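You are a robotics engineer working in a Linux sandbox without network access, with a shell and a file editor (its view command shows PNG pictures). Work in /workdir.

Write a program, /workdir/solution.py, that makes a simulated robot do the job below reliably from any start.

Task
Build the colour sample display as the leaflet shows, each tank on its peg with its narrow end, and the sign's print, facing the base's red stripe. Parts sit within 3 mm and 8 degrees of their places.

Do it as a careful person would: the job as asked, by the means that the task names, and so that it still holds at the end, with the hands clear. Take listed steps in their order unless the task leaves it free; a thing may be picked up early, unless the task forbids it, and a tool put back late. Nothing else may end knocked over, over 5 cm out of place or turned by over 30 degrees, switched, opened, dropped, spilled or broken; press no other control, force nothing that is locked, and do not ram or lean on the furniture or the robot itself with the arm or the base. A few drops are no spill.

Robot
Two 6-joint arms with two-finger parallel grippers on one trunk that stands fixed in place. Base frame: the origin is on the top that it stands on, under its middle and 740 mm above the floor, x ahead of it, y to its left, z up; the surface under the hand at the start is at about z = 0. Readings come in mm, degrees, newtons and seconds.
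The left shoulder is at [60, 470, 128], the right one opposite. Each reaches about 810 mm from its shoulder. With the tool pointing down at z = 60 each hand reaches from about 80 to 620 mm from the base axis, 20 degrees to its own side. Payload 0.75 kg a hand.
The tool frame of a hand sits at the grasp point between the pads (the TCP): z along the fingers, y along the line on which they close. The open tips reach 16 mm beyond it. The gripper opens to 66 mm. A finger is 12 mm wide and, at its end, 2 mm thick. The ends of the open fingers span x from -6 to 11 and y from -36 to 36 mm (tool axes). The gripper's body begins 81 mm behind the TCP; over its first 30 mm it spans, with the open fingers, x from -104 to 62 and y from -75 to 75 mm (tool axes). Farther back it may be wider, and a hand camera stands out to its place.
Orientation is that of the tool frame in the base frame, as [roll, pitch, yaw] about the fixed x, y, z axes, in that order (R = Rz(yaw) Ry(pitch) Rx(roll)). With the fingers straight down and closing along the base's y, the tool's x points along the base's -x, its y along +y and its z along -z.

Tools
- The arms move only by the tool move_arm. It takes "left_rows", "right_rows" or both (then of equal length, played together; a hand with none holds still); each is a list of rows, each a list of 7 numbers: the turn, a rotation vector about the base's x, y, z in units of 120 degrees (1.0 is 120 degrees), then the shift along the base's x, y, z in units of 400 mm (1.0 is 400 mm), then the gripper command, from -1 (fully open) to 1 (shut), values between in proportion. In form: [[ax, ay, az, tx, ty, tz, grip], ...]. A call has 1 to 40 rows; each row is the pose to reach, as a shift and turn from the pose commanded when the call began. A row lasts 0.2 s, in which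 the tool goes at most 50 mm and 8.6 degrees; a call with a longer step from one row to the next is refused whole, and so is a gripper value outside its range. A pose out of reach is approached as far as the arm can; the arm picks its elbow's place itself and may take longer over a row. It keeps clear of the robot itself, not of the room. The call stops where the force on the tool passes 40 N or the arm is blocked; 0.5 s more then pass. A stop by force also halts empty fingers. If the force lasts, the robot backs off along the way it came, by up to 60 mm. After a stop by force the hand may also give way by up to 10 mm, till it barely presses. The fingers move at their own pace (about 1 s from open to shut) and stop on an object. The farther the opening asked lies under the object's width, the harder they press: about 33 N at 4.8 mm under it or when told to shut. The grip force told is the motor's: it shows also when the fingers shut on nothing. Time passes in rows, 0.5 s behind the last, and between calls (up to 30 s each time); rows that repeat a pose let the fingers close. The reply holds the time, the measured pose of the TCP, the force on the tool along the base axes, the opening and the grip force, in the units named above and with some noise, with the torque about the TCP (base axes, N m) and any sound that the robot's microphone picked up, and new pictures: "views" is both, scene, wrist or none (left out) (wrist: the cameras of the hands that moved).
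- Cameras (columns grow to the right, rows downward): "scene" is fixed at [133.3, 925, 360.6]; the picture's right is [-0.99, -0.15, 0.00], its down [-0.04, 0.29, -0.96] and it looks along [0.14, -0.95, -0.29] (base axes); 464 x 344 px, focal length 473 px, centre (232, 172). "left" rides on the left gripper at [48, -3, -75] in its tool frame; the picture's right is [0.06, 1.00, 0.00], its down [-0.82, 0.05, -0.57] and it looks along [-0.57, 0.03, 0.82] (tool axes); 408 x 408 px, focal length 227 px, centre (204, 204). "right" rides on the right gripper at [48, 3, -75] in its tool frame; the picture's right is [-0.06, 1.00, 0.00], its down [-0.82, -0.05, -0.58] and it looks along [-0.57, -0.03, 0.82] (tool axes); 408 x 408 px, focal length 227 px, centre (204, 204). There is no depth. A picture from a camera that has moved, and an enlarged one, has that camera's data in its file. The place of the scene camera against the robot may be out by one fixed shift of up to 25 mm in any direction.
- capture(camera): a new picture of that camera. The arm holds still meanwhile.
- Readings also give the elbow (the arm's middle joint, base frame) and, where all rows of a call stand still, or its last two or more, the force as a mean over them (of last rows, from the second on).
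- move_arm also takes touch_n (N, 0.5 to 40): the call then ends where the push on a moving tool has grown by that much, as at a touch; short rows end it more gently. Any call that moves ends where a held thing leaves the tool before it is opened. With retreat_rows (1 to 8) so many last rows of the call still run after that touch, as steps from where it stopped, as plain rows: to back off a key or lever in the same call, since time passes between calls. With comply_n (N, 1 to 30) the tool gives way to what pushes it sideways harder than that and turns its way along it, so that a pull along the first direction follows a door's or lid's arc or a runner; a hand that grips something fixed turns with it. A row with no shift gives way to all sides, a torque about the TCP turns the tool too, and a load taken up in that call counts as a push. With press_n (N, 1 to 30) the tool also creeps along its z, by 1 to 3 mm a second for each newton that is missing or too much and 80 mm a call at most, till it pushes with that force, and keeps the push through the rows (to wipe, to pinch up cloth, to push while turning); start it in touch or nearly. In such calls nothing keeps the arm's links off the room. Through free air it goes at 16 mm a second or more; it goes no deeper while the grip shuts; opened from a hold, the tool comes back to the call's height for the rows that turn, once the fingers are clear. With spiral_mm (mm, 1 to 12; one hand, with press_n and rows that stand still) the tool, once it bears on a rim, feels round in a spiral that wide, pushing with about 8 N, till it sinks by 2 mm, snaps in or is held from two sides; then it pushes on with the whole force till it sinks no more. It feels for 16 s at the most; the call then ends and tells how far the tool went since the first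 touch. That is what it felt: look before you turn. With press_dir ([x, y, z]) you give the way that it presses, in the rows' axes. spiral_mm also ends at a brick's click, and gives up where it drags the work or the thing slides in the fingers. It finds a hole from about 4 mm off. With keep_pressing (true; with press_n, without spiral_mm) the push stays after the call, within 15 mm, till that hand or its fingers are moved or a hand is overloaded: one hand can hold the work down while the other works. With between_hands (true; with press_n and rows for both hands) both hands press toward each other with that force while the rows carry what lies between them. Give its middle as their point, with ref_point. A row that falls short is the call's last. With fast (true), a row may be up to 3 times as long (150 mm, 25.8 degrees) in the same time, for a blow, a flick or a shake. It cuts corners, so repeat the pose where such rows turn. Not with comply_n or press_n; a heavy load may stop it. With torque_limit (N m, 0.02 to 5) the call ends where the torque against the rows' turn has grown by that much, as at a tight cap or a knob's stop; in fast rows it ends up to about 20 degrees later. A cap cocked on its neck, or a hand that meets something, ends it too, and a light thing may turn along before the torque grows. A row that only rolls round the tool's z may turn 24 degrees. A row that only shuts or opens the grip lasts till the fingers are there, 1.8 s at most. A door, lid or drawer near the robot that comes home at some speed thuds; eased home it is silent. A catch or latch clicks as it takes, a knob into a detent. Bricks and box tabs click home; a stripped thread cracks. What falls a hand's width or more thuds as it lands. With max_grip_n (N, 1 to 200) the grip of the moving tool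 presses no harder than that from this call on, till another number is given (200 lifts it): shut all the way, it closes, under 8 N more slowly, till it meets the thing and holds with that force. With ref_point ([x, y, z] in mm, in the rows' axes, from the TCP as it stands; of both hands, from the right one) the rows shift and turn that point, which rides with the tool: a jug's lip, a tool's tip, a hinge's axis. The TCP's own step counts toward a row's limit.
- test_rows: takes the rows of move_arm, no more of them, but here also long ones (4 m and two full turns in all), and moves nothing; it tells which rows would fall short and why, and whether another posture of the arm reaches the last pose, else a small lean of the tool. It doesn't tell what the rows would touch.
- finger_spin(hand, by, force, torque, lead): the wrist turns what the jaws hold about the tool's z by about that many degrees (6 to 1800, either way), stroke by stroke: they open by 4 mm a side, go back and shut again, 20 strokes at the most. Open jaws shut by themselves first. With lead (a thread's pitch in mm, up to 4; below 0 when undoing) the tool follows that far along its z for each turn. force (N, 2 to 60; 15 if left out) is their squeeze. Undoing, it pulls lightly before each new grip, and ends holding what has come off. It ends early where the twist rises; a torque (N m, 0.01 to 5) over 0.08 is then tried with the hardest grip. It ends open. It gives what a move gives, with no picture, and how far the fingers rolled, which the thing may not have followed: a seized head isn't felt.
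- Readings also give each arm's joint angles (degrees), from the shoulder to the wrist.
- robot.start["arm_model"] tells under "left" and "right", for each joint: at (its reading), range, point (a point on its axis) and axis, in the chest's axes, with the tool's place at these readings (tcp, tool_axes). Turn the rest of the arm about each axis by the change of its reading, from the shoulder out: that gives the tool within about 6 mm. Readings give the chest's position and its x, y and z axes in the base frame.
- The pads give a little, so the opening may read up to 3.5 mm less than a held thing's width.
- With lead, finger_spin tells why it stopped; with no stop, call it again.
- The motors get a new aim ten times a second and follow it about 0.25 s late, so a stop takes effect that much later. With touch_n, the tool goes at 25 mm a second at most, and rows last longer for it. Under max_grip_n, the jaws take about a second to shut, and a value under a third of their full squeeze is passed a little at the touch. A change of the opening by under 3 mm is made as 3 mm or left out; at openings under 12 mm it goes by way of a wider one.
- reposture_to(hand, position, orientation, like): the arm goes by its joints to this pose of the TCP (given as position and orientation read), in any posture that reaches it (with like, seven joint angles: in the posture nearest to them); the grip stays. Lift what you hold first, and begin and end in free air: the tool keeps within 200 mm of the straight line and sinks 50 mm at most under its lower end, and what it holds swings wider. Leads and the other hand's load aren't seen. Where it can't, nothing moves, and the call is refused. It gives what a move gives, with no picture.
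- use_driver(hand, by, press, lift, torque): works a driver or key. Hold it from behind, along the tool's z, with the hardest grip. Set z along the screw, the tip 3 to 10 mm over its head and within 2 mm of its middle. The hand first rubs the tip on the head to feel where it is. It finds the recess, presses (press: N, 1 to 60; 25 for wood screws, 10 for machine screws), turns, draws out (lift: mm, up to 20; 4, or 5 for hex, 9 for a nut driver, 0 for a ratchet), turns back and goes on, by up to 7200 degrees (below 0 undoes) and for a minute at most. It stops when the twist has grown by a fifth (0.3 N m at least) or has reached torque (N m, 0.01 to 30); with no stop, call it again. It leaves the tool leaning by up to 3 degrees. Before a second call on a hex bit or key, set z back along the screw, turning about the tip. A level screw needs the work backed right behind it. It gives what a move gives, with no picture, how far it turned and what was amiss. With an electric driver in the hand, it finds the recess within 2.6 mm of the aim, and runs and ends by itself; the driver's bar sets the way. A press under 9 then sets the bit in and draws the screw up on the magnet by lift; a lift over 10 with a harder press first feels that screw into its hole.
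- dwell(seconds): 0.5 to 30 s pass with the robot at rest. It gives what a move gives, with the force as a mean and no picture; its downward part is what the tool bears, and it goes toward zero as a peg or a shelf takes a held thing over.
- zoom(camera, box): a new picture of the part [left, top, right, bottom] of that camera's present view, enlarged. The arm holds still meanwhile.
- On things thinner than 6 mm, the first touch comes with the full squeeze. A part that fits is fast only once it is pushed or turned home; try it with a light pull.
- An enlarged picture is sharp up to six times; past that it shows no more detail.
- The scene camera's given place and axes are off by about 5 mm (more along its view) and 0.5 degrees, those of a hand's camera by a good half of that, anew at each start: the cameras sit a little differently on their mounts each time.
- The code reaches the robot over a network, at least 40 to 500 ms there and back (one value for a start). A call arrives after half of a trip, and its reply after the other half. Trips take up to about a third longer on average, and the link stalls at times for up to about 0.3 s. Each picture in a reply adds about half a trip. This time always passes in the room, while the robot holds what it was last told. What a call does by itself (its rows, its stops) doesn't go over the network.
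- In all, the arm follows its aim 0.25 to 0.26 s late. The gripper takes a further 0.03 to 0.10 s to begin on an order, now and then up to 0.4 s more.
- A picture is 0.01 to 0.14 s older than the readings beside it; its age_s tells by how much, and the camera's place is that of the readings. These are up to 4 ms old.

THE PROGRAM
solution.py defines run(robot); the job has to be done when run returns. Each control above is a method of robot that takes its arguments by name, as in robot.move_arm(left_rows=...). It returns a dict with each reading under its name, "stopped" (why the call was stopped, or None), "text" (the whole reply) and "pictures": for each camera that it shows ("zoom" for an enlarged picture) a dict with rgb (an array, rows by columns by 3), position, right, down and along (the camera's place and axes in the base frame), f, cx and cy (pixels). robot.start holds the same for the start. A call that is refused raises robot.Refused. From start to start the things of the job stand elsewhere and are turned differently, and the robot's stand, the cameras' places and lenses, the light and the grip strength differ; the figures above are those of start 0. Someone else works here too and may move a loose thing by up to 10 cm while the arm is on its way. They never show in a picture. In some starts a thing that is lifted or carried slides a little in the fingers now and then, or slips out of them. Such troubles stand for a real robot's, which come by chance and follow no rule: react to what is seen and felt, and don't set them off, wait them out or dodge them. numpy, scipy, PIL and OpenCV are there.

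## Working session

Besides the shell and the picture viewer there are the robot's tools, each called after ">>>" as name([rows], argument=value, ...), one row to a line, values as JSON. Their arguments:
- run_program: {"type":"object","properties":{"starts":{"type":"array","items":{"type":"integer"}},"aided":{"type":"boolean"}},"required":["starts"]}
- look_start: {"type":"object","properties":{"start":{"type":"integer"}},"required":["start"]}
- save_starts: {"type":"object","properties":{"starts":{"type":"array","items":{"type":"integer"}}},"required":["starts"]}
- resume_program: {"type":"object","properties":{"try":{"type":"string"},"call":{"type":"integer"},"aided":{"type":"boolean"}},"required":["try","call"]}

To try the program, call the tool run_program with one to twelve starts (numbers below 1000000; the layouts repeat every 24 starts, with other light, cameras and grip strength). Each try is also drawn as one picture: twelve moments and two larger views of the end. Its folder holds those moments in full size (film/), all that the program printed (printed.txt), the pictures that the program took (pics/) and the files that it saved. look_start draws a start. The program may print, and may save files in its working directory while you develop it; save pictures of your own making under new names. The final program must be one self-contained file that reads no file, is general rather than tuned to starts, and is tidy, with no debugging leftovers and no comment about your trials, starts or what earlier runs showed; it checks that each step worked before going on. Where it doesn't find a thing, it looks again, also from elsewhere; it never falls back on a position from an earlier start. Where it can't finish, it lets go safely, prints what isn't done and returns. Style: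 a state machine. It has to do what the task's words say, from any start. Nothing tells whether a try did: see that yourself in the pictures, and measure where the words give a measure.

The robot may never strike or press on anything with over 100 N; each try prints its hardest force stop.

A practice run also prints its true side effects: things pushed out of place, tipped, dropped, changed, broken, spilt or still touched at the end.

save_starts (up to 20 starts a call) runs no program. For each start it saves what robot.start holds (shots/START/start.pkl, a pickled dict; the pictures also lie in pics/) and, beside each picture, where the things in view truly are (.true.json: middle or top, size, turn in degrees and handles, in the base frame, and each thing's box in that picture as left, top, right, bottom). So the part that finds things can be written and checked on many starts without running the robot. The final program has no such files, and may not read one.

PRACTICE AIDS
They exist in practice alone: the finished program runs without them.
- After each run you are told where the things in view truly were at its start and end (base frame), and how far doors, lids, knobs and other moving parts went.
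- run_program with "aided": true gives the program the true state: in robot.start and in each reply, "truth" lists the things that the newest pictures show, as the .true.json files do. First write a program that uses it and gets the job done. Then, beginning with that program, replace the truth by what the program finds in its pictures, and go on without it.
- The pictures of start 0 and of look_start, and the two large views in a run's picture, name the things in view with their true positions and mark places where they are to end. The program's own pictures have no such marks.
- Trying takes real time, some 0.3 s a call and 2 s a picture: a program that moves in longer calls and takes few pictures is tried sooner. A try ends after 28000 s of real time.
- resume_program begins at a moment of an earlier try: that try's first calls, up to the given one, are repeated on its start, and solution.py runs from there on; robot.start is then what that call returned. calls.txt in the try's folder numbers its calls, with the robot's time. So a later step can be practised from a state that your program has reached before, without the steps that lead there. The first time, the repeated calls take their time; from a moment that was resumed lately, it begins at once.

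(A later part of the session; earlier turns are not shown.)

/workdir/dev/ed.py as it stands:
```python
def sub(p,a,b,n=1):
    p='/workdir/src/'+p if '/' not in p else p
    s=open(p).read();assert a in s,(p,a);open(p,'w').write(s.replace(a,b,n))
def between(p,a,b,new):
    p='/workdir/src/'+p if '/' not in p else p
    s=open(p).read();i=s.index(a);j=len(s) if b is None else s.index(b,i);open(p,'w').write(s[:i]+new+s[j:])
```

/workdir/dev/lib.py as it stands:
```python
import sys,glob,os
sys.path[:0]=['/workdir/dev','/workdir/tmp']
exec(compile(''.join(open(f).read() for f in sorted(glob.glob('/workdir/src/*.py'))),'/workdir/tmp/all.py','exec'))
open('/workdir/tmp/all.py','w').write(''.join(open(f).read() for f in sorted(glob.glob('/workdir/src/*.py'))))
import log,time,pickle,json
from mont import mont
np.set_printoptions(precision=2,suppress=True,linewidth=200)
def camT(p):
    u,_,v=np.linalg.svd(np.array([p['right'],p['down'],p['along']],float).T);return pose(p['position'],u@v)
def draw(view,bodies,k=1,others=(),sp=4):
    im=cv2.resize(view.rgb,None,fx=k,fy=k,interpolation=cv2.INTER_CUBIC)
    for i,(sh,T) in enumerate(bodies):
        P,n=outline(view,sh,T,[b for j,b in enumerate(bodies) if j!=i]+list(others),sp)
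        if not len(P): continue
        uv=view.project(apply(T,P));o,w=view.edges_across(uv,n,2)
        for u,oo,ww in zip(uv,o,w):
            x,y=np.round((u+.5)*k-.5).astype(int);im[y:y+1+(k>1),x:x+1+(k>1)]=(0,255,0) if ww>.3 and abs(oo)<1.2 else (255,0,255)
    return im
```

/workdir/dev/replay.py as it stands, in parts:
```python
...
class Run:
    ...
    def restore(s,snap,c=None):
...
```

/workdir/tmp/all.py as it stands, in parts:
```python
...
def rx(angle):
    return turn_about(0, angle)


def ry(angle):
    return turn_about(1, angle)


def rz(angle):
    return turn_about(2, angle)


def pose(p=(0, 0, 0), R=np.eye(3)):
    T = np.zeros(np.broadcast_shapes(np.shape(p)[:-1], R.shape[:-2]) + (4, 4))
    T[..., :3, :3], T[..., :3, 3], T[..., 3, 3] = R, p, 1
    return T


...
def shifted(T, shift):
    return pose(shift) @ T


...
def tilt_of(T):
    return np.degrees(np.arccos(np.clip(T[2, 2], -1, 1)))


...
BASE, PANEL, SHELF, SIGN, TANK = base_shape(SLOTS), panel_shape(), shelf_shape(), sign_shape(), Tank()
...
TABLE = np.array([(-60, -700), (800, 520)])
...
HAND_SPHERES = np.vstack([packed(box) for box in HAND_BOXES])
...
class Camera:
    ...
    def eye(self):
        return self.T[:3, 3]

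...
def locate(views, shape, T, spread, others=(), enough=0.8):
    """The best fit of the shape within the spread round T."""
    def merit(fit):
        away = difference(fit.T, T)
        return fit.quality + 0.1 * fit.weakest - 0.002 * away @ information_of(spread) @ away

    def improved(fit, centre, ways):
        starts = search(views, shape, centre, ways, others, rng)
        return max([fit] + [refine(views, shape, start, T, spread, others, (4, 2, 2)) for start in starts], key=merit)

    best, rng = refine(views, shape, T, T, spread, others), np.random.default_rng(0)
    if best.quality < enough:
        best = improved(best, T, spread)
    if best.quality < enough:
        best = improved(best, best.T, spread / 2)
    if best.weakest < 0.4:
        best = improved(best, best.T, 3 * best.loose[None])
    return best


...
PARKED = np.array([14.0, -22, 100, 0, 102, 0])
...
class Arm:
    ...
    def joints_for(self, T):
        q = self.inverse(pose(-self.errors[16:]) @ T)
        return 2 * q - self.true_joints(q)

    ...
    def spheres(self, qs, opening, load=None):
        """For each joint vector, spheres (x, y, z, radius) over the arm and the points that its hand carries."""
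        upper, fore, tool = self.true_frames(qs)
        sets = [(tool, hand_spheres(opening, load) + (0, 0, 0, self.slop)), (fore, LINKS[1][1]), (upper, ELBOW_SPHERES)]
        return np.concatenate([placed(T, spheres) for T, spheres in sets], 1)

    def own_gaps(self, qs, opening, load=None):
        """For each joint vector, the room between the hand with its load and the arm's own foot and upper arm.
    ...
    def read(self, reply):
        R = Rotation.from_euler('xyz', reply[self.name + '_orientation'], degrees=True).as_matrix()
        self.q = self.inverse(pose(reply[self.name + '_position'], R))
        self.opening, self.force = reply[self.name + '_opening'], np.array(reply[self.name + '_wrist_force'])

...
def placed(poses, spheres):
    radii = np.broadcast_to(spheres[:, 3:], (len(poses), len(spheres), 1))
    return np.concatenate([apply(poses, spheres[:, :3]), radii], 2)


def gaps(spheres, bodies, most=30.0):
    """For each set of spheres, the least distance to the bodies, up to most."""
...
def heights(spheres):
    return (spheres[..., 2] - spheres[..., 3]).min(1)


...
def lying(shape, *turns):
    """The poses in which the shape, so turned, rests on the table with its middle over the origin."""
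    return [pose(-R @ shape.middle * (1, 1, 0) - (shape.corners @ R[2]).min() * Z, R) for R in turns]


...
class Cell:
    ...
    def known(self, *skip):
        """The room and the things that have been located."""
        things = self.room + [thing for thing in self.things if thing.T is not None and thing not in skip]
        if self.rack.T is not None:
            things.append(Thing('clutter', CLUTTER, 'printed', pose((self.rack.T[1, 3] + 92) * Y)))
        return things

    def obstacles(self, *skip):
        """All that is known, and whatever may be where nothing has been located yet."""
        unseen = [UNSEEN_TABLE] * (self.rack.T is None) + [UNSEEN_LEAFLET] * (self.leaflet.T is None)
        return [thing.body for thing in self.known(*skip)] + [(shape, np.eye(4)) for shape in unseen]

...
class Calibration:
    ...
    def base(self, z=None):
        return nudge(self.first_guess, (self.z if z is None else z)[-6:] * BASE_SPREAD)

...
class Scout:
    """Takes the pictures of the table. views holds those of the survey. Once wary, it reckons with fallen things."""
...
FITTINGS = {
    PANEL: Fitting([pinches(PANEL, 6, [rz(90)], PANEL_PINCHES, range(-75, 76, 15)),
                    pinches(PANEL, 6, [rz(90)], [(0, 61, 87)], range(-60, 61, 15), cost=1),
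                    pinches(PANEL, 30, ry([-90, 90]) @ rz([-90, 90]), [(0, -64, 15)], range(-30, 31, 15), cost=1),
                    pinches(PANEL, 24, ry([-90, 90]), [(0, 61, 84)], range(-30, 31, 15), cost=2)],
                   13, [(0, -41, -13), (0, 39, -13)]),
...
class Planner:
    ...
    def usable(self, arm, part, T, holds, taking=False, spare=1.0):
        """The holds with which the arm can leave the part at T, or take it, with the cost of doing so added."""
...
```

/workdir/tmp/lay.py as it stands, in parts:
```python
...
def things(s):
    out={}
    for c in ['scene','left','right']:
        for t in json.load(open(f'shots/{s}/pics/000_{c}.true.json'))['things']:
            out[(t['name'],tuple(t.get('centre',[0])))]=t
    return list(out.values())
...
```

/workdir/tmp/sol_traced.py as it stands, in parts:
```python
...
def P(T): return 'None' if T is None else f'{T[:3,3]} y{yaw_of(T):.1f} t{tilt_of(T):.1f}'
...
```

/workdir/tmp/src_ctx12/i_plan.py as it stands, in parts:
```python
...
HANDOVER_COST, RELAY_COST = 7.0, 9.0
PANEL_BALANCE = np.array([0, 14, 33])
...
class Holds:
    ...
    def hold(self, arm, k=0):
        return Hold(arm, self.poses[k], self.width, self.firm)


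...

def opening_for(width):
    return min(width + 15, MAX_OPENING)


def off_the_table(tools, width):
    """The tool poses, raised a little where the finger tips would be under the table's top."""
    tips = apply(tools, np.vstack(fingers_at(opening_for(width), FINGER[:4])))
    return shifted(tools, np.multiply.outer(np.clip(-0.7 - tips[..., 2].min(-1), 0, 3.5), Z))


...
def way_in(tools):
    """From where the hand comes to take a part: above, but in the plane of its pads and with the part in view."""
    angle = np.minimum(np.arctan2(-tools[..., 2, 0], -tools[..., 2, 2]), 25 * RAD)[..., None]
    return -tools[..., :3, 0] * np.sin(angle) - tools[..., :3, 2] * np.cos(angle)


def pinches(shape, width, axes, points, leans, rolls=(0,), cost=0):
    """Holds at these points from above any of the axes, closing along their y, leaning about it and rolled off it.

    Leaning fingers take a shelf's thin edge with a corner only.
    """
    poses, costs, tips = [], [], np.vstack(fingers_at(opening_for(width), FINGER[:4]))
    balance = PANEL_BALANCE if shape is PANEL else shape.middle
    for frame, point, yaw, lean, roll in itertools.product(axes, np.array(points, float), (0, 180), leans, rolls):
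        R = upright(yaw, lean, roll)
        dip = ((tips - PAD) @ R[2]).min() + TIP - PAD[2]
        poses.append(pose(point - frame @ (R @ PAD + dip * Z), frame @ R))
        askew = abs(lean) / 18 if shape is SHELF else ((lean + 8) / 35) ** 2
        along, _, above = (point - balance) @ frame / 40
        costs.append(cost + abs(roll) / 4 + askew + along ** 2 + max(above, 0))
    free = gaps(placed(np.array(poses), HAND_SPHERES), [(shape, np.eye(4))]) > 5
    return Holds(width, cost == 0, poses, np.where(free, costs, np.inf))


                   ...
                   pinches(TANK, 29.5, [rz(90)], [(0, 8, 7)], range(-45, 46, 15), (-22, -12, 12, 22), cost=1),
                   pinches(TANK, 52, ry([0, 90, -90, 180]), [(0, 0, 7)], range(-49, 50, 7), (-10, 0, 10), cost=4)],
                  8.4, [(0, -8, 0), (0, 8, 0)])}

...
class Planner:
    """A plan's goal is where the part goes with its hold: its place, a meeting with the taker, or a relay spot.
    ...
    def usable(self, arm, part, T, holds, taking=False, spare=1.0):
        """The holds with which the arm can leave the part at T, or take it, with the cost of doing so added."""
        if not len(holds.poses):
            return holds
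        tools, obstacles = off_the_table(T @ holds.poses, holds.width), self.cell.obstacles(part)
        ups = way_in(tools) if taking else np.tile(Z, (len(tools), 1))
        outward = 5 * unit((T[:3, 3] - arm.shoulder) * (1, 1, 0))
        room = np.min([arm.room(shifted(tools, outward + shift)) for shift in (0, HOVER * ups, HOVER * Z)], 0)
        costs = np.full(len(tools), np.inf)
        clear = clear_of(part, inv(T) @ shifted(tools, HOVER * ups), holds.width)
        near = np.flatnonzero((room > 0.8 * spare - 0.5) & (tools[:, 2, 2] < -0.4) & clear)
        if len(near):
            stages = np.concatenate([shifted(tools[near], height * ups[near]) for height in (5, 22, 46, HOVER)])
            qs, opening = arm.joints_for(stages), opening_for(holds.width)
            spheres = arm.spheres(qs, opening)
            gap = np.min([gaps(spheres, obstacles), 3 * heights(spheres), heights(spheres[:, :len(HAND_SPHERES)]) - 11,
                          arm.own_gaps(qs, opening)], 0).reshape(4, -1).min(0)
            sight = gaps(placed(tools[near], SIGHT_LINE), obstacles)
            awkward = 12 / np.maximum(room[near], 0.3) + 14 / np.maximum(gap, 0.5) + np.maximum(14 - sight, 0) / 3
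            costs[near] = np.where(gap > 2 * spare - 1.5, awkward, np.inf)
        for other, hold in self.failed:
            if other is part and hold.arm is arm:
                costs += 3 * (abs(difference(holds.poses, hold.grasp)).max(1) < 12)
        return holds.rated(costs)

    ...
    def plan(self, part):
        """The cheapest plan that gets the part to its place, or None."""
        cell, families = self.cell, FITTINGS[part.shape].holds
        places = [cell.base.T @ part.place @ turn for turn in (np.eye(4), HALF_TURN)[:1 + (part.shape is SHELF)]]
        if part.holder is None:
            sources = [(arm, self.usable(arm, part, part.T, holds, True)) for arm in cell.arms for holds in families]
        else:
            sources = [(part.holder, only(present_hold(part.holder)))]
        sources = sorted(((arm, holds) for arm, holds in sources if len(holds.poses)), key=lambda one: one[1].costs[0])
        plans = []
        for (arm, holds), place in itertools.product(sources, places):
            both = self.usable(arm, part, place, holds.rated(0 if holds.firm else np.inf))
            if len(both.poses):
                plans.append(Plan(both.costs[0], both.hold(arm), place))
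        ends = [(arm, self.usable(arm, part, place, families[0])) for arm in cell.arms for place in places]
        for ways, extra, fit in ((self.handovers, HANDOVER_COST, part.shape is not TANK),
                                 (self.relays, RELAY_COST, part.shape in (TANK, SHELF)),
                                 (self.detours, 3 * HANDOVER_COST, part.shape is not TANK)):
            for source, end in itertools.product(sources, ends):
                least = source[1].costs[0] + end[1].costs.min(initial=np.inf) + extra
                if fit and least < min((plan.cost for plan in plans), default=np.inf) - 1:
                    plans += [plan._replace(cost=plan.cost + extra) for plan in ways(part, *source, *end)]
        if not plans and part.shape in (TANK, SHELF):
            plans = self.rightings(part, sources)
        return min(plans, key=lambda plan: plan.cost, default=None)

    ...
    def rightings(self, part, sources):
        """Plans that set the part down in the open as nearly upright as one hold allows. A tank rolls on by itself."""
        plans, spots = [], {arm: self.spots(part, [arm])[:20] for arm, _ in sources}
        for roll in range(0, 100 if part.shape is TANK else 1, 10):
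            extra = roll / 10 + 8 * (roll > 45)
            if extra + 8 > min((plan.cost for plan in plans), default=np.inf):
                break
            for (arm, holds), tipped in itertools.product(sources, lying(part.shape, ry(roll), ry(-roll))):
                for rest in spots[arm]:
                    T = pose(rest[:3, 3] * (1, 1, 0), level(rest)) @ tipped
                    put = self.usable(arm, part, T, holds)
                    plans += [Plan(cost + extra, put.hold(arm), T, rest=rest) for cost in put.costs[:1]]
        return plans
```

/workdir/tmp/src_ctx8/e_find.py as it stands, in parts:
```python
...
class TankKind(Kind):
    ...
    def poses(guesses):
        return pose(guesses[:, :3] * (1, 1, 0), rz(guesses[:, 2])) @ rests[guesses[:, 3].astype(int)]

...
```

```bash
cd /workdir; cp -r src tmp/src_ctx13; cat dev/ed.py; cat > dev/e1.py <<'EOF'
from ed import *
sub('c_fit','    if best.weakest < 0.4:\n','    if best.weakest < (0.8 if shape is SIGN else 0.4):\n')
EOF
python3 -c "import sys;sys.path.insert(0,'dev');exec(open('dev/e1.py').read())"; cd dev; python3 w5.py 31_189:656,668,675,684 | grep gx & python3 w5.py 31_189:599,603,615,651 29_159:536 | grep gx; wait
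```

```text
def sub(p,a,b,n=1):
    p='/workdir/src/'+p if '/' not in p else p
    s=open(p).read();assert a in s,(p,a);open(p,'w').write(s.replace(a,b,n))
def between(p,a,b,new):
    p='/workdir/src/'+p if '/' not in p else p
    s=open(p).read();i=s.index(a);j=len(s) if b is None else s.index(b,i);open(p,'w').write(s[:i]+new+s[j:])
31_189 656 True gx 0.3
31_189 668 True gx -1.3
31_189 675 True gx -0.3
31_189 684 False gx -0.5
31_189 599 True gx -0.3
31_189 603 True gx -0.9
31_189 615 True gx 0.7
31_189 651 True gx -1.4
29_159 536 True gx 1.4Traceback (most recent call last):
  File "<string>", line 1, in <module>
    import sys;sys.path.insert(0,'dev');exec(open('dev/e1.py').read())
                                        ~~~~^^^^^^^^^^^^^^^^^^^^^^^^^^
  File "<string>", line 2, in <module>
  File "/workdir/dev/ed.py", line 3, in sub
    s=open(p).read();assert a in s,(p,a);open(p,'w').write(s.replace(a,b,n))
      ~~~~^^^
FileNotFoundError: [Errno 2] No such file or directory: '/workdir/src/c_fit'
```

```bash
cd /workdir; sed -i "s/'c_fit'/'c_fit.py'/" dev/e1.py
python3 -c "import sys;sys.path.insert(0,'dev');exec(open('dev/e1.py').read())"; cd dev; python3 w5.py 31_189:656,668,675,684 | grep gx & python3 w5.py 31_189:599,603,615,651 29_159:536 | grep gx; wait
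```

```text
31_189 656 True gx -2.1
31_189 668 True gx -3.3
31_189 675 True gx -2.4
31_189 684 False gx -2.6
31_189 599 True gx -0.3
31_189 603 True gx -0.9
31_189 615 True gx 0.7
31_189 651 True gx -1.4
29_159 536 True gx 1.4
```

```bash
cd /workdir/dev; (nohup python3 w4.py b1 31_189 31_190 29_151 29_159 29_161 29_163 29_169 29_180 > ../tmp/b1.txt 2>&1 &) ; ls ../runs | awk -F_ '{print $1}' | uniq -c | tail -22 | tr '\n' ' '; for r in ../runs/02[0-7]_start*; do [ -f $r/log.pkl ] && echo -n "$(basename $r) "; done; cat fake.py | head -60
```

```text
      6 010      12 011      12 012       1 013       8 014       1 015      12 016       6 017      12 018      12 019      12 020      12 021       1 022      12 023      12 024      12 025      12 026      12 027       6 028       6 029      12 030       2 031 020_start100 020_start101 020_start102 020_start103 020_start104 020_start105 020_start106 020_start107 020_start108 020_start109 020_start110 020_start111 021_start112 021_start113 021_start114 021_start115 021_start116 021_start117 021_start118 021_start119 021_start120 021_start121 021_start122 021_start123 022_start112 023_start124 023_start125 023_start126 023_start127 023_start128 023_start129 023_start130 023_start131 023_start132 023_start133 023_start134 023_start135 024_start136 024_start137 024_start138 024_start139 024_start140 024_start141 024_start142 024_start143 024_start144 024_start145 024_start146 024_start147 025_start148 025_start149 025_start150 025_start151 025_start152 025_start153 025_start154 025_start155 025_start156 025_start157 025_start158 025_start159 026_start160 026_start161 026_start162 026_start163 026_start164 026_start165 026_start166 026_start167 026_start168 026_start169 026_start170 026_start171 027_start172 027_start173 027_start174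 027_start175 027_start176 027_start177 027_start178 027_start179 027_start180 027_start181 027_start182 027_start183 """kinematic stand-in robot for offline checks"""
from lib import *
class Fake:
    class Refused(Exception): pass
    def __init__(s,start=0):
        s.start=pickle.load(open(f'/workdir/shots/{start}/start.pkl','rb'));s.r={k:v for k,v in s.start.items()};s.calls=0;s.rows=0
        s.arms={n:Arm(s,n) for n in('left','right')};s.cmd={n:a.forward(a.aim) for n,a in s.arms.items()}
    def move_arm(s,**k):
        s.calls+=1
        for n,a in s.arms.items():
            if n+'_rows' in k:
                rows=np.array(k[n+'_rows']);s.rows+=len(rows);assert len(rows)<=40
                Ts=[s.cmd[n]]+[nudge(s.cmd[n],r[:6]*([120]*3+[400]*3)) for r in rows]
                for A,B in zip(Ts,Ts[1:]): d=difference(A,B);assert norm(d[:3])<8.6 and norm(d[3:])<50,d
                s.cmd[n]=Ts[-1];q=a.inverse(Ts[-1]);a.q=q+SAG*a.loads(q);T=a.forward(a.q)
                s.r[n+'_position']=T[:3,3];s.r[n+'_orientation']=Rotation.from_matrix(T[:3,:3]).as_euler('xyz',degrees=True);s.r[n+'_opening']=33*(1-rows[-1][6])
        return dict(s.r,stopped=None)
    def capture(s,camera):
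        a=s.arms[camera];T=a.forward(a.q)@a.nominal_mount
        return {'pictures':{camera:dict(s.start['pictures'][camera],position=T[:3,3],right=T[:3,0],down=T[:3,1],along=T[:3,2])}}
    def note(s,*a): pass
def mkview(c,p,name,opening=66,other_q=None,other_opening=66):
    a=c.left if name=='left' else c.right
    a.q=a.inverse(camT(p)@inv(a.nominal_mount));a.opening=opening
    if other_q is not None: a.other.q,a.other.opening=other_q,other_opening
    return View(a,p)
def truth(L,which=0):
    """every thing listed in the log (first sighting of each)"""
    out={}
    for n,k,r in L:
        tr=r.get('truth') or []
        for t in (tr['things'] if isinstance(tr,dict) else tr):
            key=t['name']+str(np.round(np.array(t['centre'])/8))
            out.setdefault(key,t)
    return list(out.values())
def views_of(L,c):
    V=[];p=None
    for n,k,r in L:
        if n in('capture','zoom'): p=list(r['pictures'].values())[0];tr=r.get('truth')
        if n=='note' and k[0]=='view':
            v=mkview(c,p,k[1],k[3],k[4],k[5]);v.truth=tr;v.file=p['file'];V.append(v)
    return V
```

```bash
cd /workdir; cat > dev/e1.py <<'EOF'
from ed import *
sub('i_plan.py',"""(-10, 0, 10), cost=4)],
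""","""(-10, 0, 10), cost=4),
                   pinches(TANK, 28, ry([90, -90]) @ rz(90), [(0, 8, 13)], range(-45, 46, 15), cost=1),
                   pinches(TANK, 31, ry([135, 180, -135]) @ rz(90), [(0, 8, 12)], range(-45, 46, 15), cost=1)],
""")
sub('i_plan.py',"range(0, 100 if part.shape is TANK else 1, 10)","range(0, 181 if part.shape is TANK else 1, 10)")
EOF
python3 -c "import sys;sys.path.insert(0,'dev');exec(open('dev/e1.py').read())"
cat > dev/w6.py <<'EOF'
"""coverage of the planner for tanks that have fallen and rolled against things"""
from replay import *
np.set_printoptions(precision=1,suppress=True,linewidth=250)
rng=np.random.default_rng(int(sys.argv[1]));out=[]
for run in sys.argv[2:]:
    R=Run(run);c=R.cell;S=Scout(c);P=Planner(c,S)
    picks=[k for k in R.states if k[1]=='pick' and c.things[k[3]['part']].shape is TANK]
    for k in [picks[i] for i in rng.permutation(len(picks))[:4]]:
        R.restore(k[3]);part=R.part;S.plain=R.plain
        if S.plain is None: S.plain=np.ones(np.ptp(TABLE,axis=0)//5,np.uint8);S.plain[:,-30:]=0
        for a in c.arms: a.q=PARKED
        src=part.T.copy();dst=c.base.T@part.place;obst=c.obstacles(part);skin=np.pad(TANK.skin,((0,0),(0,1)))
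        for _ in range(100):
            s=max(rng.uniform(-.5,1),0);p=((1-s)*src[:3,3]+s*dst[:3,3]+rng.normal(0,25,3))*(1,1,0)
            roll=rng.choice([0,102,102,132,165,165])*rng.choice([-1,1]);T0,=lying(TANK,(rx(8) if roll else np.eye(3))@ry(roll))
            way=rz(rng.uniform(0,360))@X;poses=pose(p+np.outer(np.arange(0,rng.uniform(40,160)),way),rz(rng.uniform(0,360)))@T0
            g=gaps(placed(poses,skin),obst)
            if g[0]<1 or (g<1).sum()==0: continue
            T=poses[(g<1).argmax()-1-min(int(rng.exponential(3)),(g<1).argmax()-1)];break
        else: continue
        part.T=T;near=min(c.known(part),key=lambda t:gaps(placed(T[None],skin),[t.body])[0])
        t=time.process_time();pl=P.plan(part);t=time.process_time()-t
        if pl is None: print(run,part.name,roll,T[:2,3],near.name,'NONE',f'{t:.0f}s',flush=True);continue
        tool=off_the_table(T@pl.hold.grasp,pl.hold.width);arm=pl.hold.arm
        gap=gaps(arm.spheres(arm.joints_for(np.array([shifted(tool,h*way_in(tool)) for h in(0,5,22,46)])),opening_for(pl.hold.width)),obst)
        print(run,part.name,roll,T[:2,3],near.name,f'cost {pl.cost:.1f} w{pl.hold.width} to {tilt_of(pl.goal):.0f} rest {pl.rest is not None} hand tilt {180-tilt_of(tool):.0f} gap',gap,f'{t:.0f}s',flush=True)
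EOF
cd dev; timeout 500 python3 w6.py 1 27_172 27_173 27_174 27_175 27_176 27_177 27_178 27_179 27_180 27_181 27_182 27_183; cat ../tmp/b1.txt
```

```text
27_172 red tank 165 [ 484.8 -343.2] orange tank cost 24.5 w52 to 80 rest True hand tilt 48 gap [ 2.4  5.2 14.4 30. ] 13s
27_172 green tank 165 [ 358.8 -180.6] base cost 28.2 w52 to 100 rest True hand tilt 46 gap [ 9.1 12.3 24.1 22.7] 7s
27_172 white tank -102 [409.7 -90.4] base cost 16.8 w52 to 40 rest True hand tilt 12 gap [ 4.3  4.9  5.4 24.2] 2s
27_172 white tank -102 [422.6 -78.1] base cost 22.8 w31 to 90 rest True hand tilt 33 gap [15.4 16.9 24.3 30. ] 2s
27_173 blue tank 102 [ 462.  -173.3] red tank cost 11.1 w52 to 40 rest True hand tilt 14 gap [ 8.2 10.9 20.4 30. ] 5s
27_173 yellow tank -132 [ 624.7 -603.8] walls cost 35.4 w31 to 130 rest True hand tilt 37 gap [2.4 2.6 3.2 4.1] 3s
27_173 orange tank -165 [314.1 -96. ] base cost 23.0 w31 to 90 rest True hand tilt 30 gap [13.1 14.6 23.7 30. ] 5s
27_173 purple tank -165 [410.9 -96.8] base cost 24.3 w52 to 80 rest True hand tilt 48 gap [ 5.2  8.  17.4 30. ] 7s
27_174 yellow tank 165 [ 619.  -198.5] leaflet cost 27.7 w52 to 100 rest True hand tilt 42 gap [18.2 18.3 18.3 18.4] 3s
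27_174 green tank 0 [183.3 -55.7] base cost 18.8 w29.5 to 0 rest True hand tilt 20 gap [4.4 4.4 5.9 5.9] 3s
27_174 blue tank -165 [253.8 -63.3] base cost 27.0 w52 to 110 rest True hand tilt 10 gap [ 4.9  6.8 10.8 13.2] 8s
27_174 blue tank -165 [ 193.4 -225.8] green tank cost 23.6 w52 to 70 rest True hand tilt 54 gap [ 9.3 12.2 20.9 30. ] 11s
27_175 purple tank 132 [148.1  50.5] base cost 24.4 w52 to 70 rest True hand tilt 11 gap [ 4.8  6.5 14.1 25.5] 7s
27_175 green tank 0 [ 138.5 -379.9] fixtures cost 24.7 w52 to 0 rest True hand tilt 42 gap [10.5 10.4 10.1 22.6] 1s
27_175 blue tank 132 [370.6  82.5] base cost 15.1 w28 to 40 rest True hand tilt 55 gap [ 9.2 12.  20.1 22.9] 1s
27_175 orange tank 132 [379.4  14.3] base cost 11.3 w28 to 40 rest True hand tilt 48 gap [ 7.9  6.3 13.5 11.2] 2s
27_176 yellow tank -165 [450.   35.5] base cost 22.6 w31 to 90 rest True hand tilt 31 gap [13.1 13.1 15.2 14.5] 8s
27_176 blue tank -102 [ 178.9 -323.8] red tank cost 13.7 w52 to 40 rest True hand tilt 22 gap [ 8.4  9.9 19.3 30. ] 4s
27_176 green tank 102 [224.5 -94.3] base cost 23.7 w52 to 0 rest True hand tilt 60 gap [ 4.5  8.6 20.2 30. ] 5s
27_176 black tank 165 [254.2 -97.4] base cost 26.1 w31 to 100 rest True hand tilt 45 gap [22.6 24.  28.7 30. ] 2s
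27_177 black tank -102 [229.1 -91.7] base cost 8.9 w28 to 40 rest True hand tilt 14 gap [ 6.9  8.  16.1 19.8] 8s
27_177 purple tank -165 [ 315.6 -101.1] base cost 24.6 w52 to 70 rest True hand tilt 41 gap [ 7.6  9.2 16.6 17.8] 6s
27_177 blue tank -102 [ 398.7 -138.2] base cost 10.5 w28 to 40 rest True hand tilt 26 gap [ 2.3  5.8  9.7 10. ] 5s
27_177 orange tank 132 [ 504.2 -293.9] yellow tank cost 10.7 w28 to 40 rest True hand tilt 42 gap [11.8 16.7 30.  30. ] 4s
27_178 black tank -102 [ 237.4 -354.2] red tank cost 23.8 w52 to 0 rest True hand tilt 60 gap [ 4.   7.2 21.9 30. ] 2s
27_178 purple tank -102 [ 502.9 -357.6] orange tank cost 9.3 w28 to 40 rest True hand tilt 14 gap [ 7.2  8.4 12.4 30. ] 10s
27_178 red tank 102 [316.1 -72.8] base cost 26.2 w52 to 0 rest True hand tilt 46 gap [ 0.8  5.2 14.8 22.6] 7s
27_178 yellow tank 0 [ 538.1 -218.3] leaflet cost 14.9 w52 to 0 rest True hand tilt 14 gap [10.9 13.8 23.6 30. ] 7s
27_179 white tank 102 [317.2  81.3] base cost 8.1 w28 to 40 rest True hand tilt 14 gap [15.8 18.5 23.  30. ] 7s
27_179 green tank -132 [ 250.3 -179.6] base cost 10.8 w28 to 40 rest True hand tilt 43 gap [ 4.9  5.5 10.1 15.6] 4s
27_179 purple tank -165 [ 267.3 -285.7] orange tank cost 22.7 w31 to 90 rest True hand tilt 38 gap [ 4.3  8.8 21.  30. ] 14s
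27_179 red tank -102 [ 128.6 -350.7] fixtures cost 27.7 w52 to 100 rest True hand tilt 37 gap [19.4 19.1 18.3 30. ] 7s
27_180 blue tank -102 [ 253.  -268.1] purple tank cost 23.2 w52 to 0 rest True hand tilt 60 gap [ 6.7 10.7 24.5 30. ] 3s
27_180 red tank -165 [ 397.7 -602.7] walls cost 28.4 w52 to 100 rest True hand tilt 46 gap [ 6.8  7.3  9.2 11.9] 7s
27_180 white tank -102 [161.1 -29.7] base cost 27.4 w52 to 50 rest True hand tilt 12 gap [1.3 2.2 6.7 8.5] 7s
27_180 purple tank -132 [ 168.7 -161.7] base cost 10.9 w28 to 40 rest True hand tilt 48 gap [ 9.4 12.4 23.6 30. ] 6s
27_181 white tank 102 [ 378.3 -128.2] base cost 8.2 w28 to 40 rest True hand tilt 14 gap [17.5 17.5 17.8 30. ] 5s
27_181 yellow tank 165 [131.4 -32. ] base cost 23.0 w31 to 90 rest True hand tilt 38 gap [ 9.6  9.3  8.  19.2] 11s
27_181 yellow tank -102 [325.  -95.1] base cost 26.4 w52 to 0 rest True hand tilt 46 gap [ 1.2  6.2 15.2 24.7] 4s
27_181 white tank 102 [447.6   5.6] base NONE 1s
27_182 yellow tank -132 [ 447.4 -152.5] base cost 9.4 w28 to 40 rest True hand tilt 42 gap [10.8 11.9 21.4 30. ] 7s
27_182 white tank -165 [ 607.1 -214.7] leaflet cost 26.4 w31 to 140 rest True hand tilt 26 gap [15.5 15.8 15.6 14.6] 4s
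27_182 blue tank -132 [ 600.7 -272.6] white tank cost 11.6 w28 to 40 rest True hand tilt 42 gap [ 3.5  4.1  6.9 19.7] 5s
27_182 purple tank 165 [ 430.2 -150.1] base cost 22.3 w31 to 90 rest True hand tilt 38 gap [13.8 13.9 17.7 29.5] 16s
27_183 blue tank 102 [ 125.6 -374.6] fixtures cost 26.3 w52 to 0 rest True hand tilt 46 gap [ 3.2  5.4 14.4 30. ] 4s
27_183 blue tank -165 [ 247.9 -198. ] base cost 23.2 w31 to 90 rest True hand tilt 38 gap [ 8.   7.7  8.3 19.7] 7s
27_183 yellow tank 0 [ 177.5 -516.9] fixtures cost 24.7 w52 to 0 rest True hand tilt 42 gap [8.8 8.6 8.2 7.5] 2s
27_183 red tank 0 [ 232.1 -192.2] base cost 9.8 w29.5 to 0 rest False hand tilt 50 gap [ 2.1  3.3 11.2 24.6] 1s
```

```bash
cd /workdir; cat > dev/e1.py <<'EOF'
from ed import *
sub('i_plan.py',"""        near = np.flatnonzero((room > 0.8 * spare - 0.5) & (tools[:, 2, 2] < -0.4) & clear)
""","""        steady = (tools[:, 2, 2] < -0.4) & (abs(tools[:, 2, 1]) < (0.45 if part.shape is TANK else 1))
        near = np.flatnonzero((room > 0.8 * spare - 0.5) & steady & clear)
""")
sub('i_plan.py',"""            gap = np.min([gaps(spheres, obstacles), 3 * heights(spheres), heights(spheres[:, :len(HAND_SPHERES)]) - 11,
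                          arm.own_gaps(qs, opening)], 0).reshape(4, -1).min(0)
""","""            gap = np.min([gaps(spheres, obstacles) - 2.5 * spare * overturned(part), arm.own_gaps(qs, opening),
                          3 * heights(spheres), heights(spheres[:, :len(HAND_SPHERES)]) - 11], 0).reshape(4, -1).min(0)
""")
sub('i_plan.py',"""(self.relays, RELAY_COST, part.shape in (TANK, SHELF)),""","""(self.relays, RELAY_COST, part.shape in (TANK, SHELF) and not overturned(part)),""")
sub('i_plan.py',"""def opening_for(width):""","""def overturned(part):
    \"\"\"Whether the part is a tank that lies on its side or back. Its pose is then less well known.\"\"\"
    return part.shape is TANK and part.holder is None and tilt_of(part.T) > 45


def opening_for(width):""")
EOF
python3 -c "import sys;sys.path.insert(0,'dev');exec(open('dev/e1.py').read())"
cd dev; cat ../tmp/b1.txt; timeout 550 python3 w6.py 1 27_172 27_173 27_174 27_175 27_176 27_177 27_178 27_179 27_180 27_181 27_182 27_183 | cut -c4-; cat ../tmp/b1.txt
```

```text
172 red tank 165 [ 484.8 -343.2] orange tank cost 25.2 w52 to 90 rest True hand tilt 28 gap [ 7.6 11.2 23.6 30. ] 12s
172 green tank 165 [ 358.8 -180.6] base cost 28.5 w52 to 100 rest True hand tilt 46 gap [ 9.1 12.3 24.1 22.7] 5s
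172 white tank -102 [409.7 -90.4] base cost 20.3 w52 to 40 rest True hand tilt 12 gap [ 4.3  4.9  5.4 24.2] 1s
172 white tank -102 [422.6 -78.1] base NONE 1s
173 blue tank 102 [ 462.  -173.3] red tank cost 11.2 w52 to 40 rest True hand tilt 14 gap [ 8.2 10.9 20.4 30. ] 3s
173 yellow tank -132 [ 624.7 -603.8] walls NONE 0s
173 orange tank -165 [314.1 -96. ] base cost 32.7 w52 to 100 rest True hand tilt 20 gap [ 0.8  4.7  7.5 13. ] 5s
173 purple tank -165 [410.9 -96.8] base cost 25.1 w52 to 80 rest True hand tilt 48 gap [ 5.2  8.  17.4 30. ] 6s
174 yellow tank 165 [ 619.  -198.5] leaflet cost 27.8 w52 to 100 rest True hand tilt 42 gap [18.2 18.3 18.3 18.4] 3s
174 green tank 0 [183.3 -55.7] base cost 18.7 w29.5 to 0 rest True hand tilt 20 gap [4.4 4.4 5.9 5.9] 3s
174 blue tank -165 [253.8 -63.3] base cost 27.9 w52 to 110 rest True hand tilt 10 gap [ 4.9  6.8 10.8 13.2] 5s
174 blue tank -165 [ 193.4 -225.8] green tank cost 23.9 w52 to 70 rest True hand tilt 54 gap [ 9.3 12.2 20.9 30. ] 11s
175 purple tank 132 [148.1  50.5] base cost 25.8 w52 to 80 rest True hand tilt 8 gap [ 6.3  8.2 19.7 28.8] 10s
175 green tank 0 [ 138.5 -379.9] fixtures cost 25.6 w52 to 0 rest True hand tilt 42 gap [10.5 10.4 10.1 22.6] 1s
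175 blue tank 132 [370.6  82.5] base cost 28.3 w52 to 70 rest True hand tilt 21 gap [ 2.3  6.  19.1 25.5] 4s
175 orange tank 132 [379.4  14.3] base cost 28.1 w31 to 110 rest True hand tilt 22 gap [ 4.2  4.9 11.6 19.2] 2s
176 yellow tank -165 [450.   35.5] base cost 27.5 w52 to 70 rest True hand tilt 57 gap [ 3.2  6.  16.8 29.9] 6s
176 blue tank -102 [ 178.9 -323.8] red tank cost 14.1 w52 to 30 rest True hand tilt 26 gap [ 9.1 10.  19.6 30. ] 2s
176 green tank 102 [224.5 -94.3] base cost 9.8 w52 to 10 rest True hand tilt 53 gap [ 8.3 10.7 18.8 30. ] 3s
176 black tank 165 [254.2 -97.4] base cost 27.3 w31 to 160 rest True hand tilt 26 gap [25.1 25.  24.7 30. ] 2s
177 black tank -102 [229.1 -91.7] base cost 13.9 w52 to 10 rest True hand tilt 44 gap [ 4.4  8.  24.3 30. ] 3s
177 purple tank -165 [ 315.6 -101.1] base cost 25.1 w52 to 70 rest True hand tilt 41 gap [ 7.6  9.2 16.6 17.8] 5s
177 blue tank -102 [ 398.7 -138.2] base cost 22.2 w28 to 70 rest True hand tilt 26 gap [ 2.3  5.8  9.7 10. ] 5s
177 orange tank 132 [ 504.2 -293.9] yellow tank cost 15.2 w52 to 40 rest True hand tilt 39 gap [20.1 21.5 28.  30. ] 1s
178 black tank -102 [ 237.4 -354.2] red tank cost 13.8 w52 to 10 rest True hand tilt 52 gap [ 3.9  6.9 20.8 30. ] 4s
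178 purple tank -102 [ 502.9 -357.6] orange tank cost 15.8 w52 to 30 rest True hand tilt 19 gap [ 2.8  5.7 16.9 30. ] 4s
178 red tank 102 [316.1 -72.8] base cost 14.6 w52 to 10 rest True hand tilt 40 gap [ 0.5  5.5 15.5 22.5] 8s
178 yellow tank 0 [ 538.1 -218.3] leaflet cost 15.0 w52 to 0 rest True hand tilt 14 gap [10.9 13.8 23.6 30. ] 6s
179 white tank 102 [317.2  81.3] base cost 18.2 w28 to 70 rest True hand tilt 14 gap [19.8 21.2 23.9 30. ] 2s
179 green tank -132 [ 250.3 -179.6] base cost 19.3 w52 to 40 rest True hand tilt 39 gap [ 4.1  8.9 14.3 20.5] 2s
179 purple tank -165 [ 267.3 -285.7] orange tank cost 26.3 w52 to 80 rest True hand tilt 35 gap [ 3.1  6.7 19.9 30. ] 8s
179 red tank -102 [ 128.6 -350.7] fixtures cost 27.7 w52 to 100 rest True hand tilt 37 gap [19.4 19.1 18.3 30. ] 5s
180 blue tank -102 [ 253.  -268.1] purple tank cost 9.0 w52 to 10 rest True hand tilt 41 gap [ 8.4 11.3 23.1 30. ] 3s
180 red tank -165 [ 397.7 -602.7] walls cost 29.4 w52 to 100 rest True hand tilt 59 gap [10.9 13.8 23.5 30. ] 5s
180 white tank -102 [161.1 -29.7] base NONE 1s
180 purple tank -132 [ 168.7 -161.7] base cost 11.7 w52 to 40 rest True hand tilt 43 gap [12.1 12.1 13.4 27.4] 2s
181 white tank 102 [ 378.3 -128.2] base cost 14.2 w52 to 40 rest True hand tilt 22 gap [ 4.6  9.3 17.6 22.9] 1s
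181 yellow tank 165 [131.4 -32. ] base cost 27.7 w52 to 90 rest True hand tilt 32 gap [ 8.8 10.6 18.1 29.2] 5s
181 yellow tank -102 [325.  -95.1] base cost 14.2 w52 to 10 rest True hand tilt 40 gap [ 1.   6.  16.  24.4] 3s
181 white tank 102 [447.6   5.6] base NONE 1s
182 yellow tank -132 [ 447.4 -152.5] base cost 25.3 w52 to 70 rest True hand tilt 28 gap [ 7.  10.8 27.  30. ] 7s
182 white tank -165 [ 607.1 -214.7] leaflet cost 28.0 w31 to 160 rest True hand tilt 26 gap [15.5 15.8 15.6 14.6] 2s
182 blue tank -132 [ 600.7 -272.6] white tank cost 14.6 w52 to 40 rest True hand tilt 35 gap [13.2 16.8 29.2 30. ] 2s
182 purple tank 165 [ 430.2 -150.1] base cost 27.0 w52 to 80 rest True hand tilt 38 gap [ 8.  12.8 25.8 30. ] 9s
183 blue tank 102 [ 125.6 -374.6] fixtures cost 13.2 w52 to 10 rest True hand tilt 44 gap [10.4 12.9 19.3 28.3] 4s
183 blue tank -165 [ 247.9 -198. ] base cost 29.8 w52 to 100 rest True hand tilt 46 gap [ 5.4  6.7 11.3 18.3] 7s
183 yellow tank 0 [ 177.5 -516.9] fixtures cost 22.8 w52 to 0 rest True hand tilt 42 gap [8.8 8.6 8.2 7.5] 2s
183 red tank 0 [ 232.1 -192.2] base cost 9.8 w29.5 to 0 rest False hand tilt 50 gap [ 2.1  3.3 11.2 24.6] 1s
```

```bash
cd /workdir/dev; cat ../tmp/b1.txt; cat > w7.py <<'EOF'
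"""which hold families can take a tank that has rolled against things"""
from replay import *
np.set_printoptions(precision=1,suppress=True,linewidth=250)
rng=np.random.default_rng(int(sys.argv[1]));out=[]
F=dict(old=FITTINGS[TANK].holds[:3],new=FITTINGS[TANK].holds[3:],
  lean=[pinches(TANK,31,ry([90,-90,135,180,-135])@rz(90),[(0,8,12)],(-60,60),cost=1)],
  yaw=[pinches(TANK,31,np.array([ry(a)@rz(90+b) for a in(90,-90,135,180,-135) for b in(-25,25)]),[(0,8,12)],range(-60,61,15),cost=1)],
  yaw0=[pinches(TANK,31,np.array([ry(a)@rz(90+b) for a in(0,) for b in(-25,0,25)]),[(0,8,9)],range(-60,61,15),cost=1)],
  fine=[pinches(TANK,31,np.array([ry(a)@rz(90+b) for a in(112,-112,157,-157) for b in(-25,0,25)]),[(0,8,12)],range(-60,61,15),cost=1)],
  w52=[pinches(TANK,52,np.array([ry(a)@rz(b) for a in(0,90,-90,180) for b in(-15,15)]),[(0,0,10)],range(-49,50,14),cost=1)])
for run in sys.argv[2:]:
    R=Run(run);c=R.cell;S=Scout(c);P=Planner(c,S)
    picks=[k for k in R.states if k[1]=='pick' and c.things[k[3]['part']].shape is TANK]
    for k in picks+picks:
        R.restore(k[3]);part=R.part
        src=part.T.copy();dst=c.base.T@part.place;obst=c.obstacles(part);skin=np.pad(TANK.skin,((0,0),(0,1)))
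        for _ in range(100):
            s=max(rng.uniform(-.5,1),0);p=((1-s)*src[:3,3]+s*dst[:3,3]+rng.normal(0,25,3))*(1,1,0)
            roll=rng.choice([0,0,102,102,132,165,165])*rng.choice([-1,1]);T0,=lying(TANK,(rx(8) if roll else np.eye(3))@ry(roll))
            way=rz(rng.uniform(0,360))@X;poses=pose(p+np.outer(np.arange(0,rng.uniform(40,160)),way),rz(rng.uniform(0,360)))@T0
            g=gaps(placed(poses,skin),obst)
            if g[0]<1 or (g<1).sum()==0: continue
            T=poses[(g<1).argmax()-1-min(int(rng.exponential(3)),(g<1).argmax()-1)];break
        else: continue
        part.T=T;near=min(c.known(part),key=lambda t:gaps(placed(T[None],skin),[t.body])[0]);row={}
        for name,fam in F.items():
            row[name]=min(P.usable(a,part,T,h,True).costs.min(initial=99) for a in c.arms for h in fam)
            if name=='new' and min(row.values())<16: break
        out.append(row)
        if len(row)>2: print(run,roll,T[:2,3],near.name,' '.join(f'{k} {v:.0f}' for k,v in row.items()),flush=True)
print(len(out),'old none',sum(r['old']>=99 for r in out),'old>16',sum(r['old']>=16 for r in out))
EOF
timeout 550 python3 w7.py 1 27_172 27_173 27_174 27_175 27_176 27_177 27_178 27_179 27_180 27_181 27_182 27_183 | cut -c4-; cat ../tmp/b1.txt
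```

```text
172 102 [424.4 -70.6] base old 18 new 99 lean 99 yaw 4 yaw0 99 fine 4 w52 99
174 -165 [ 31.  -77.1] fixtures old 99 new 99 lean 99 yaw 99 yaw0 99 fine 99 w52 7
175 165 [161.6 -45.1] base old 25 new 19 lean 99 yaw 5 yaw0 99 fine 4 w52 99
176 0 [76.8 60. ] base old 26 new 99 lean 99 yaw 99 yaw0 99 fine 99 w52 99
177 -102 [420.3 -94.9] base old 99 new 99 lean 99 yaw 3 yaw0 99 fine 3 w52 99
177 -102 [ 260.  -555.7] walls old 19 new 25 lean 99 yaw 5 yaw0 99 fine 4 w52 99
179 -165 [  85.8 -335.4] fixtures old 16 new 99 lean 99 yaw 4 yaw0 99 fine 5 w52 99
180 0 [ 147.8 -380.1] fixtures old 16 new 99 lean 99 yaw 99 yaw0 99 fine 99 w52 99
182 -165 [ 187.1 -436.5] fixtures old 16 new 99 lean 99 yaw 4 yaw0 99 fine 12 w52 99
183 -102 [ 159.  -382.6] fixtures old 99 new 99 lean 99 yaw 8 yaw0 99 fine 3 w52 99
183 102 [426.7  31.2] base old 99 new 99 lean 99 yaw 6 yaw0 99 fine 6 w52 99
 old none 28 old>16 39
```

```bash
cd /workdir; ps aux | grep w4.py | head -3; cat tmp/b1.txt; cat > dev/e1.py <<'EOF'
from ed import *
between('i_plan.py',"                   pinches(TANK, 28,","                  8.4, [(0, -8","""                   *(pinches(TANK, width, ry(sides)[:, None] @ rz([65, 90, 115]), [(0, 8, 12)], range(-45, 46, 15), cost=1)
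                     for width, sides in ((28, (90, 270)), (31, (135, 180, 225))))],
""")
sub('i_plan.py',"itertools.product(axes, np.array(points, float), (0, 180), leans, rolls)","itertools.product(axes, points, (0, 180), leans, rolls)")
sub('i_plan.py',"""    balance = PANEL_BALANCE if shape is PANEL else shape.middle
""","""    balance = PANEL_BALANCE if shape is PANEL else shape.middle
    axes, points = np.reshape(axes, (-1, 3, 3)), np.array(points, float)
""")
EOF
python3 -c "import sys;sys.path.insert(0,'dev');exec(open('dev/e1.py').read())"; sed -n 55,100p src/i_plan.py
```

```text
agent    14741  0.0  0.0   4320  2644 ?        S    01:56   0:00 grep w4.py

def clear_of(part, tools, width):
    """At which of the tool poses, given in the part's frame, the open hand is off the part."""
    return gaps(placed(tools, hand_spheres(opening_for(width))), [(part.shape, np.eye(4))]) > 11


def way_in(tools):
    """From where the hand comes to take a part: above, but in the plane of its pads and with the part in view."""
    angle = np.minimum(np.arctan2(-tools[..., 2, 0], -tools[..., 2, 2]), 25 * RAD)[..., None]
    return -tools[..., :3, 0] * np.sin(angle) - tools[..., :3, 2] * np.cos(angle)


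def pinches(shape, width, axes, points, leans, rolls=(0,), cost=0):
    """Holds at these points from above any of the axes, closing along their y, leaning about it and rolled off it.

    Leaning fingers take a shelf's thin edge with a corner only.
    """
    poses, costs, tips = [], [], np.vstack(fingers_at(opening_for(width), FINGER[:4]))
    balance = PANEL_BALANCE if shape is PANEL else shape.middle
    axes, points = np.reshape(axes, (-1, 3, 3)), np.array(points, float)
    for frame, point, yaw, lean, roll in itertools.product(axes, points, (0, 180), leans, rolls):
        R = upright(yaw, lean, roll)
        dip = ((tips - PAD) @ R[2]).min() + TIP - PAD[2]
        poses.append(pose(point - frame @ (R @ PAD + dip * Z), frame @ R))
        askew = abs(lean) / 18 if shape is SHELF else ((lean + 8) / 35) ** 2
        along, _, above = (point - balance) @ frame / 40
        costs.append(cost + abs(roll) / 4 + askew + along ** 2 + max(above, 0))
    free = gaps(placed(np.array(poses), HAND_SPHERES), [(shape, np.eye(4))]) > 5
    return Holds(width, cost == 0, poses, np.where(free, costs, np.inf))


class Fitting:
    """How a shape is put in: its holds (the first for that), how deep it goes, and the points that have to meet."""

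    def __init__(self, holds, depth, keys, weights=(1, 1, 0.3), aside=0.0):
        self.holds, self.depth, self.keys = holds, depth, np.array(keys, float)
        self.weights, self.aside = weights, aside

    def approach(self, height):
        """The shift from the place at this height on the way in, in the base's axes."""
        return np.array([0, -self.aside * np.clip((height - self.depth - 4) / 10, 0, 1), height])


FITTINGS = {
    PANEL: Fitting([pinches(PANEL, 6, [rz(90)], PANEL_PINCHES, range(-75, 76, 15)),
                    pinches(PANEL, 6, [rz(90)], [(0, 61, 87)], range(-60, 61, 15), cost=1),
```

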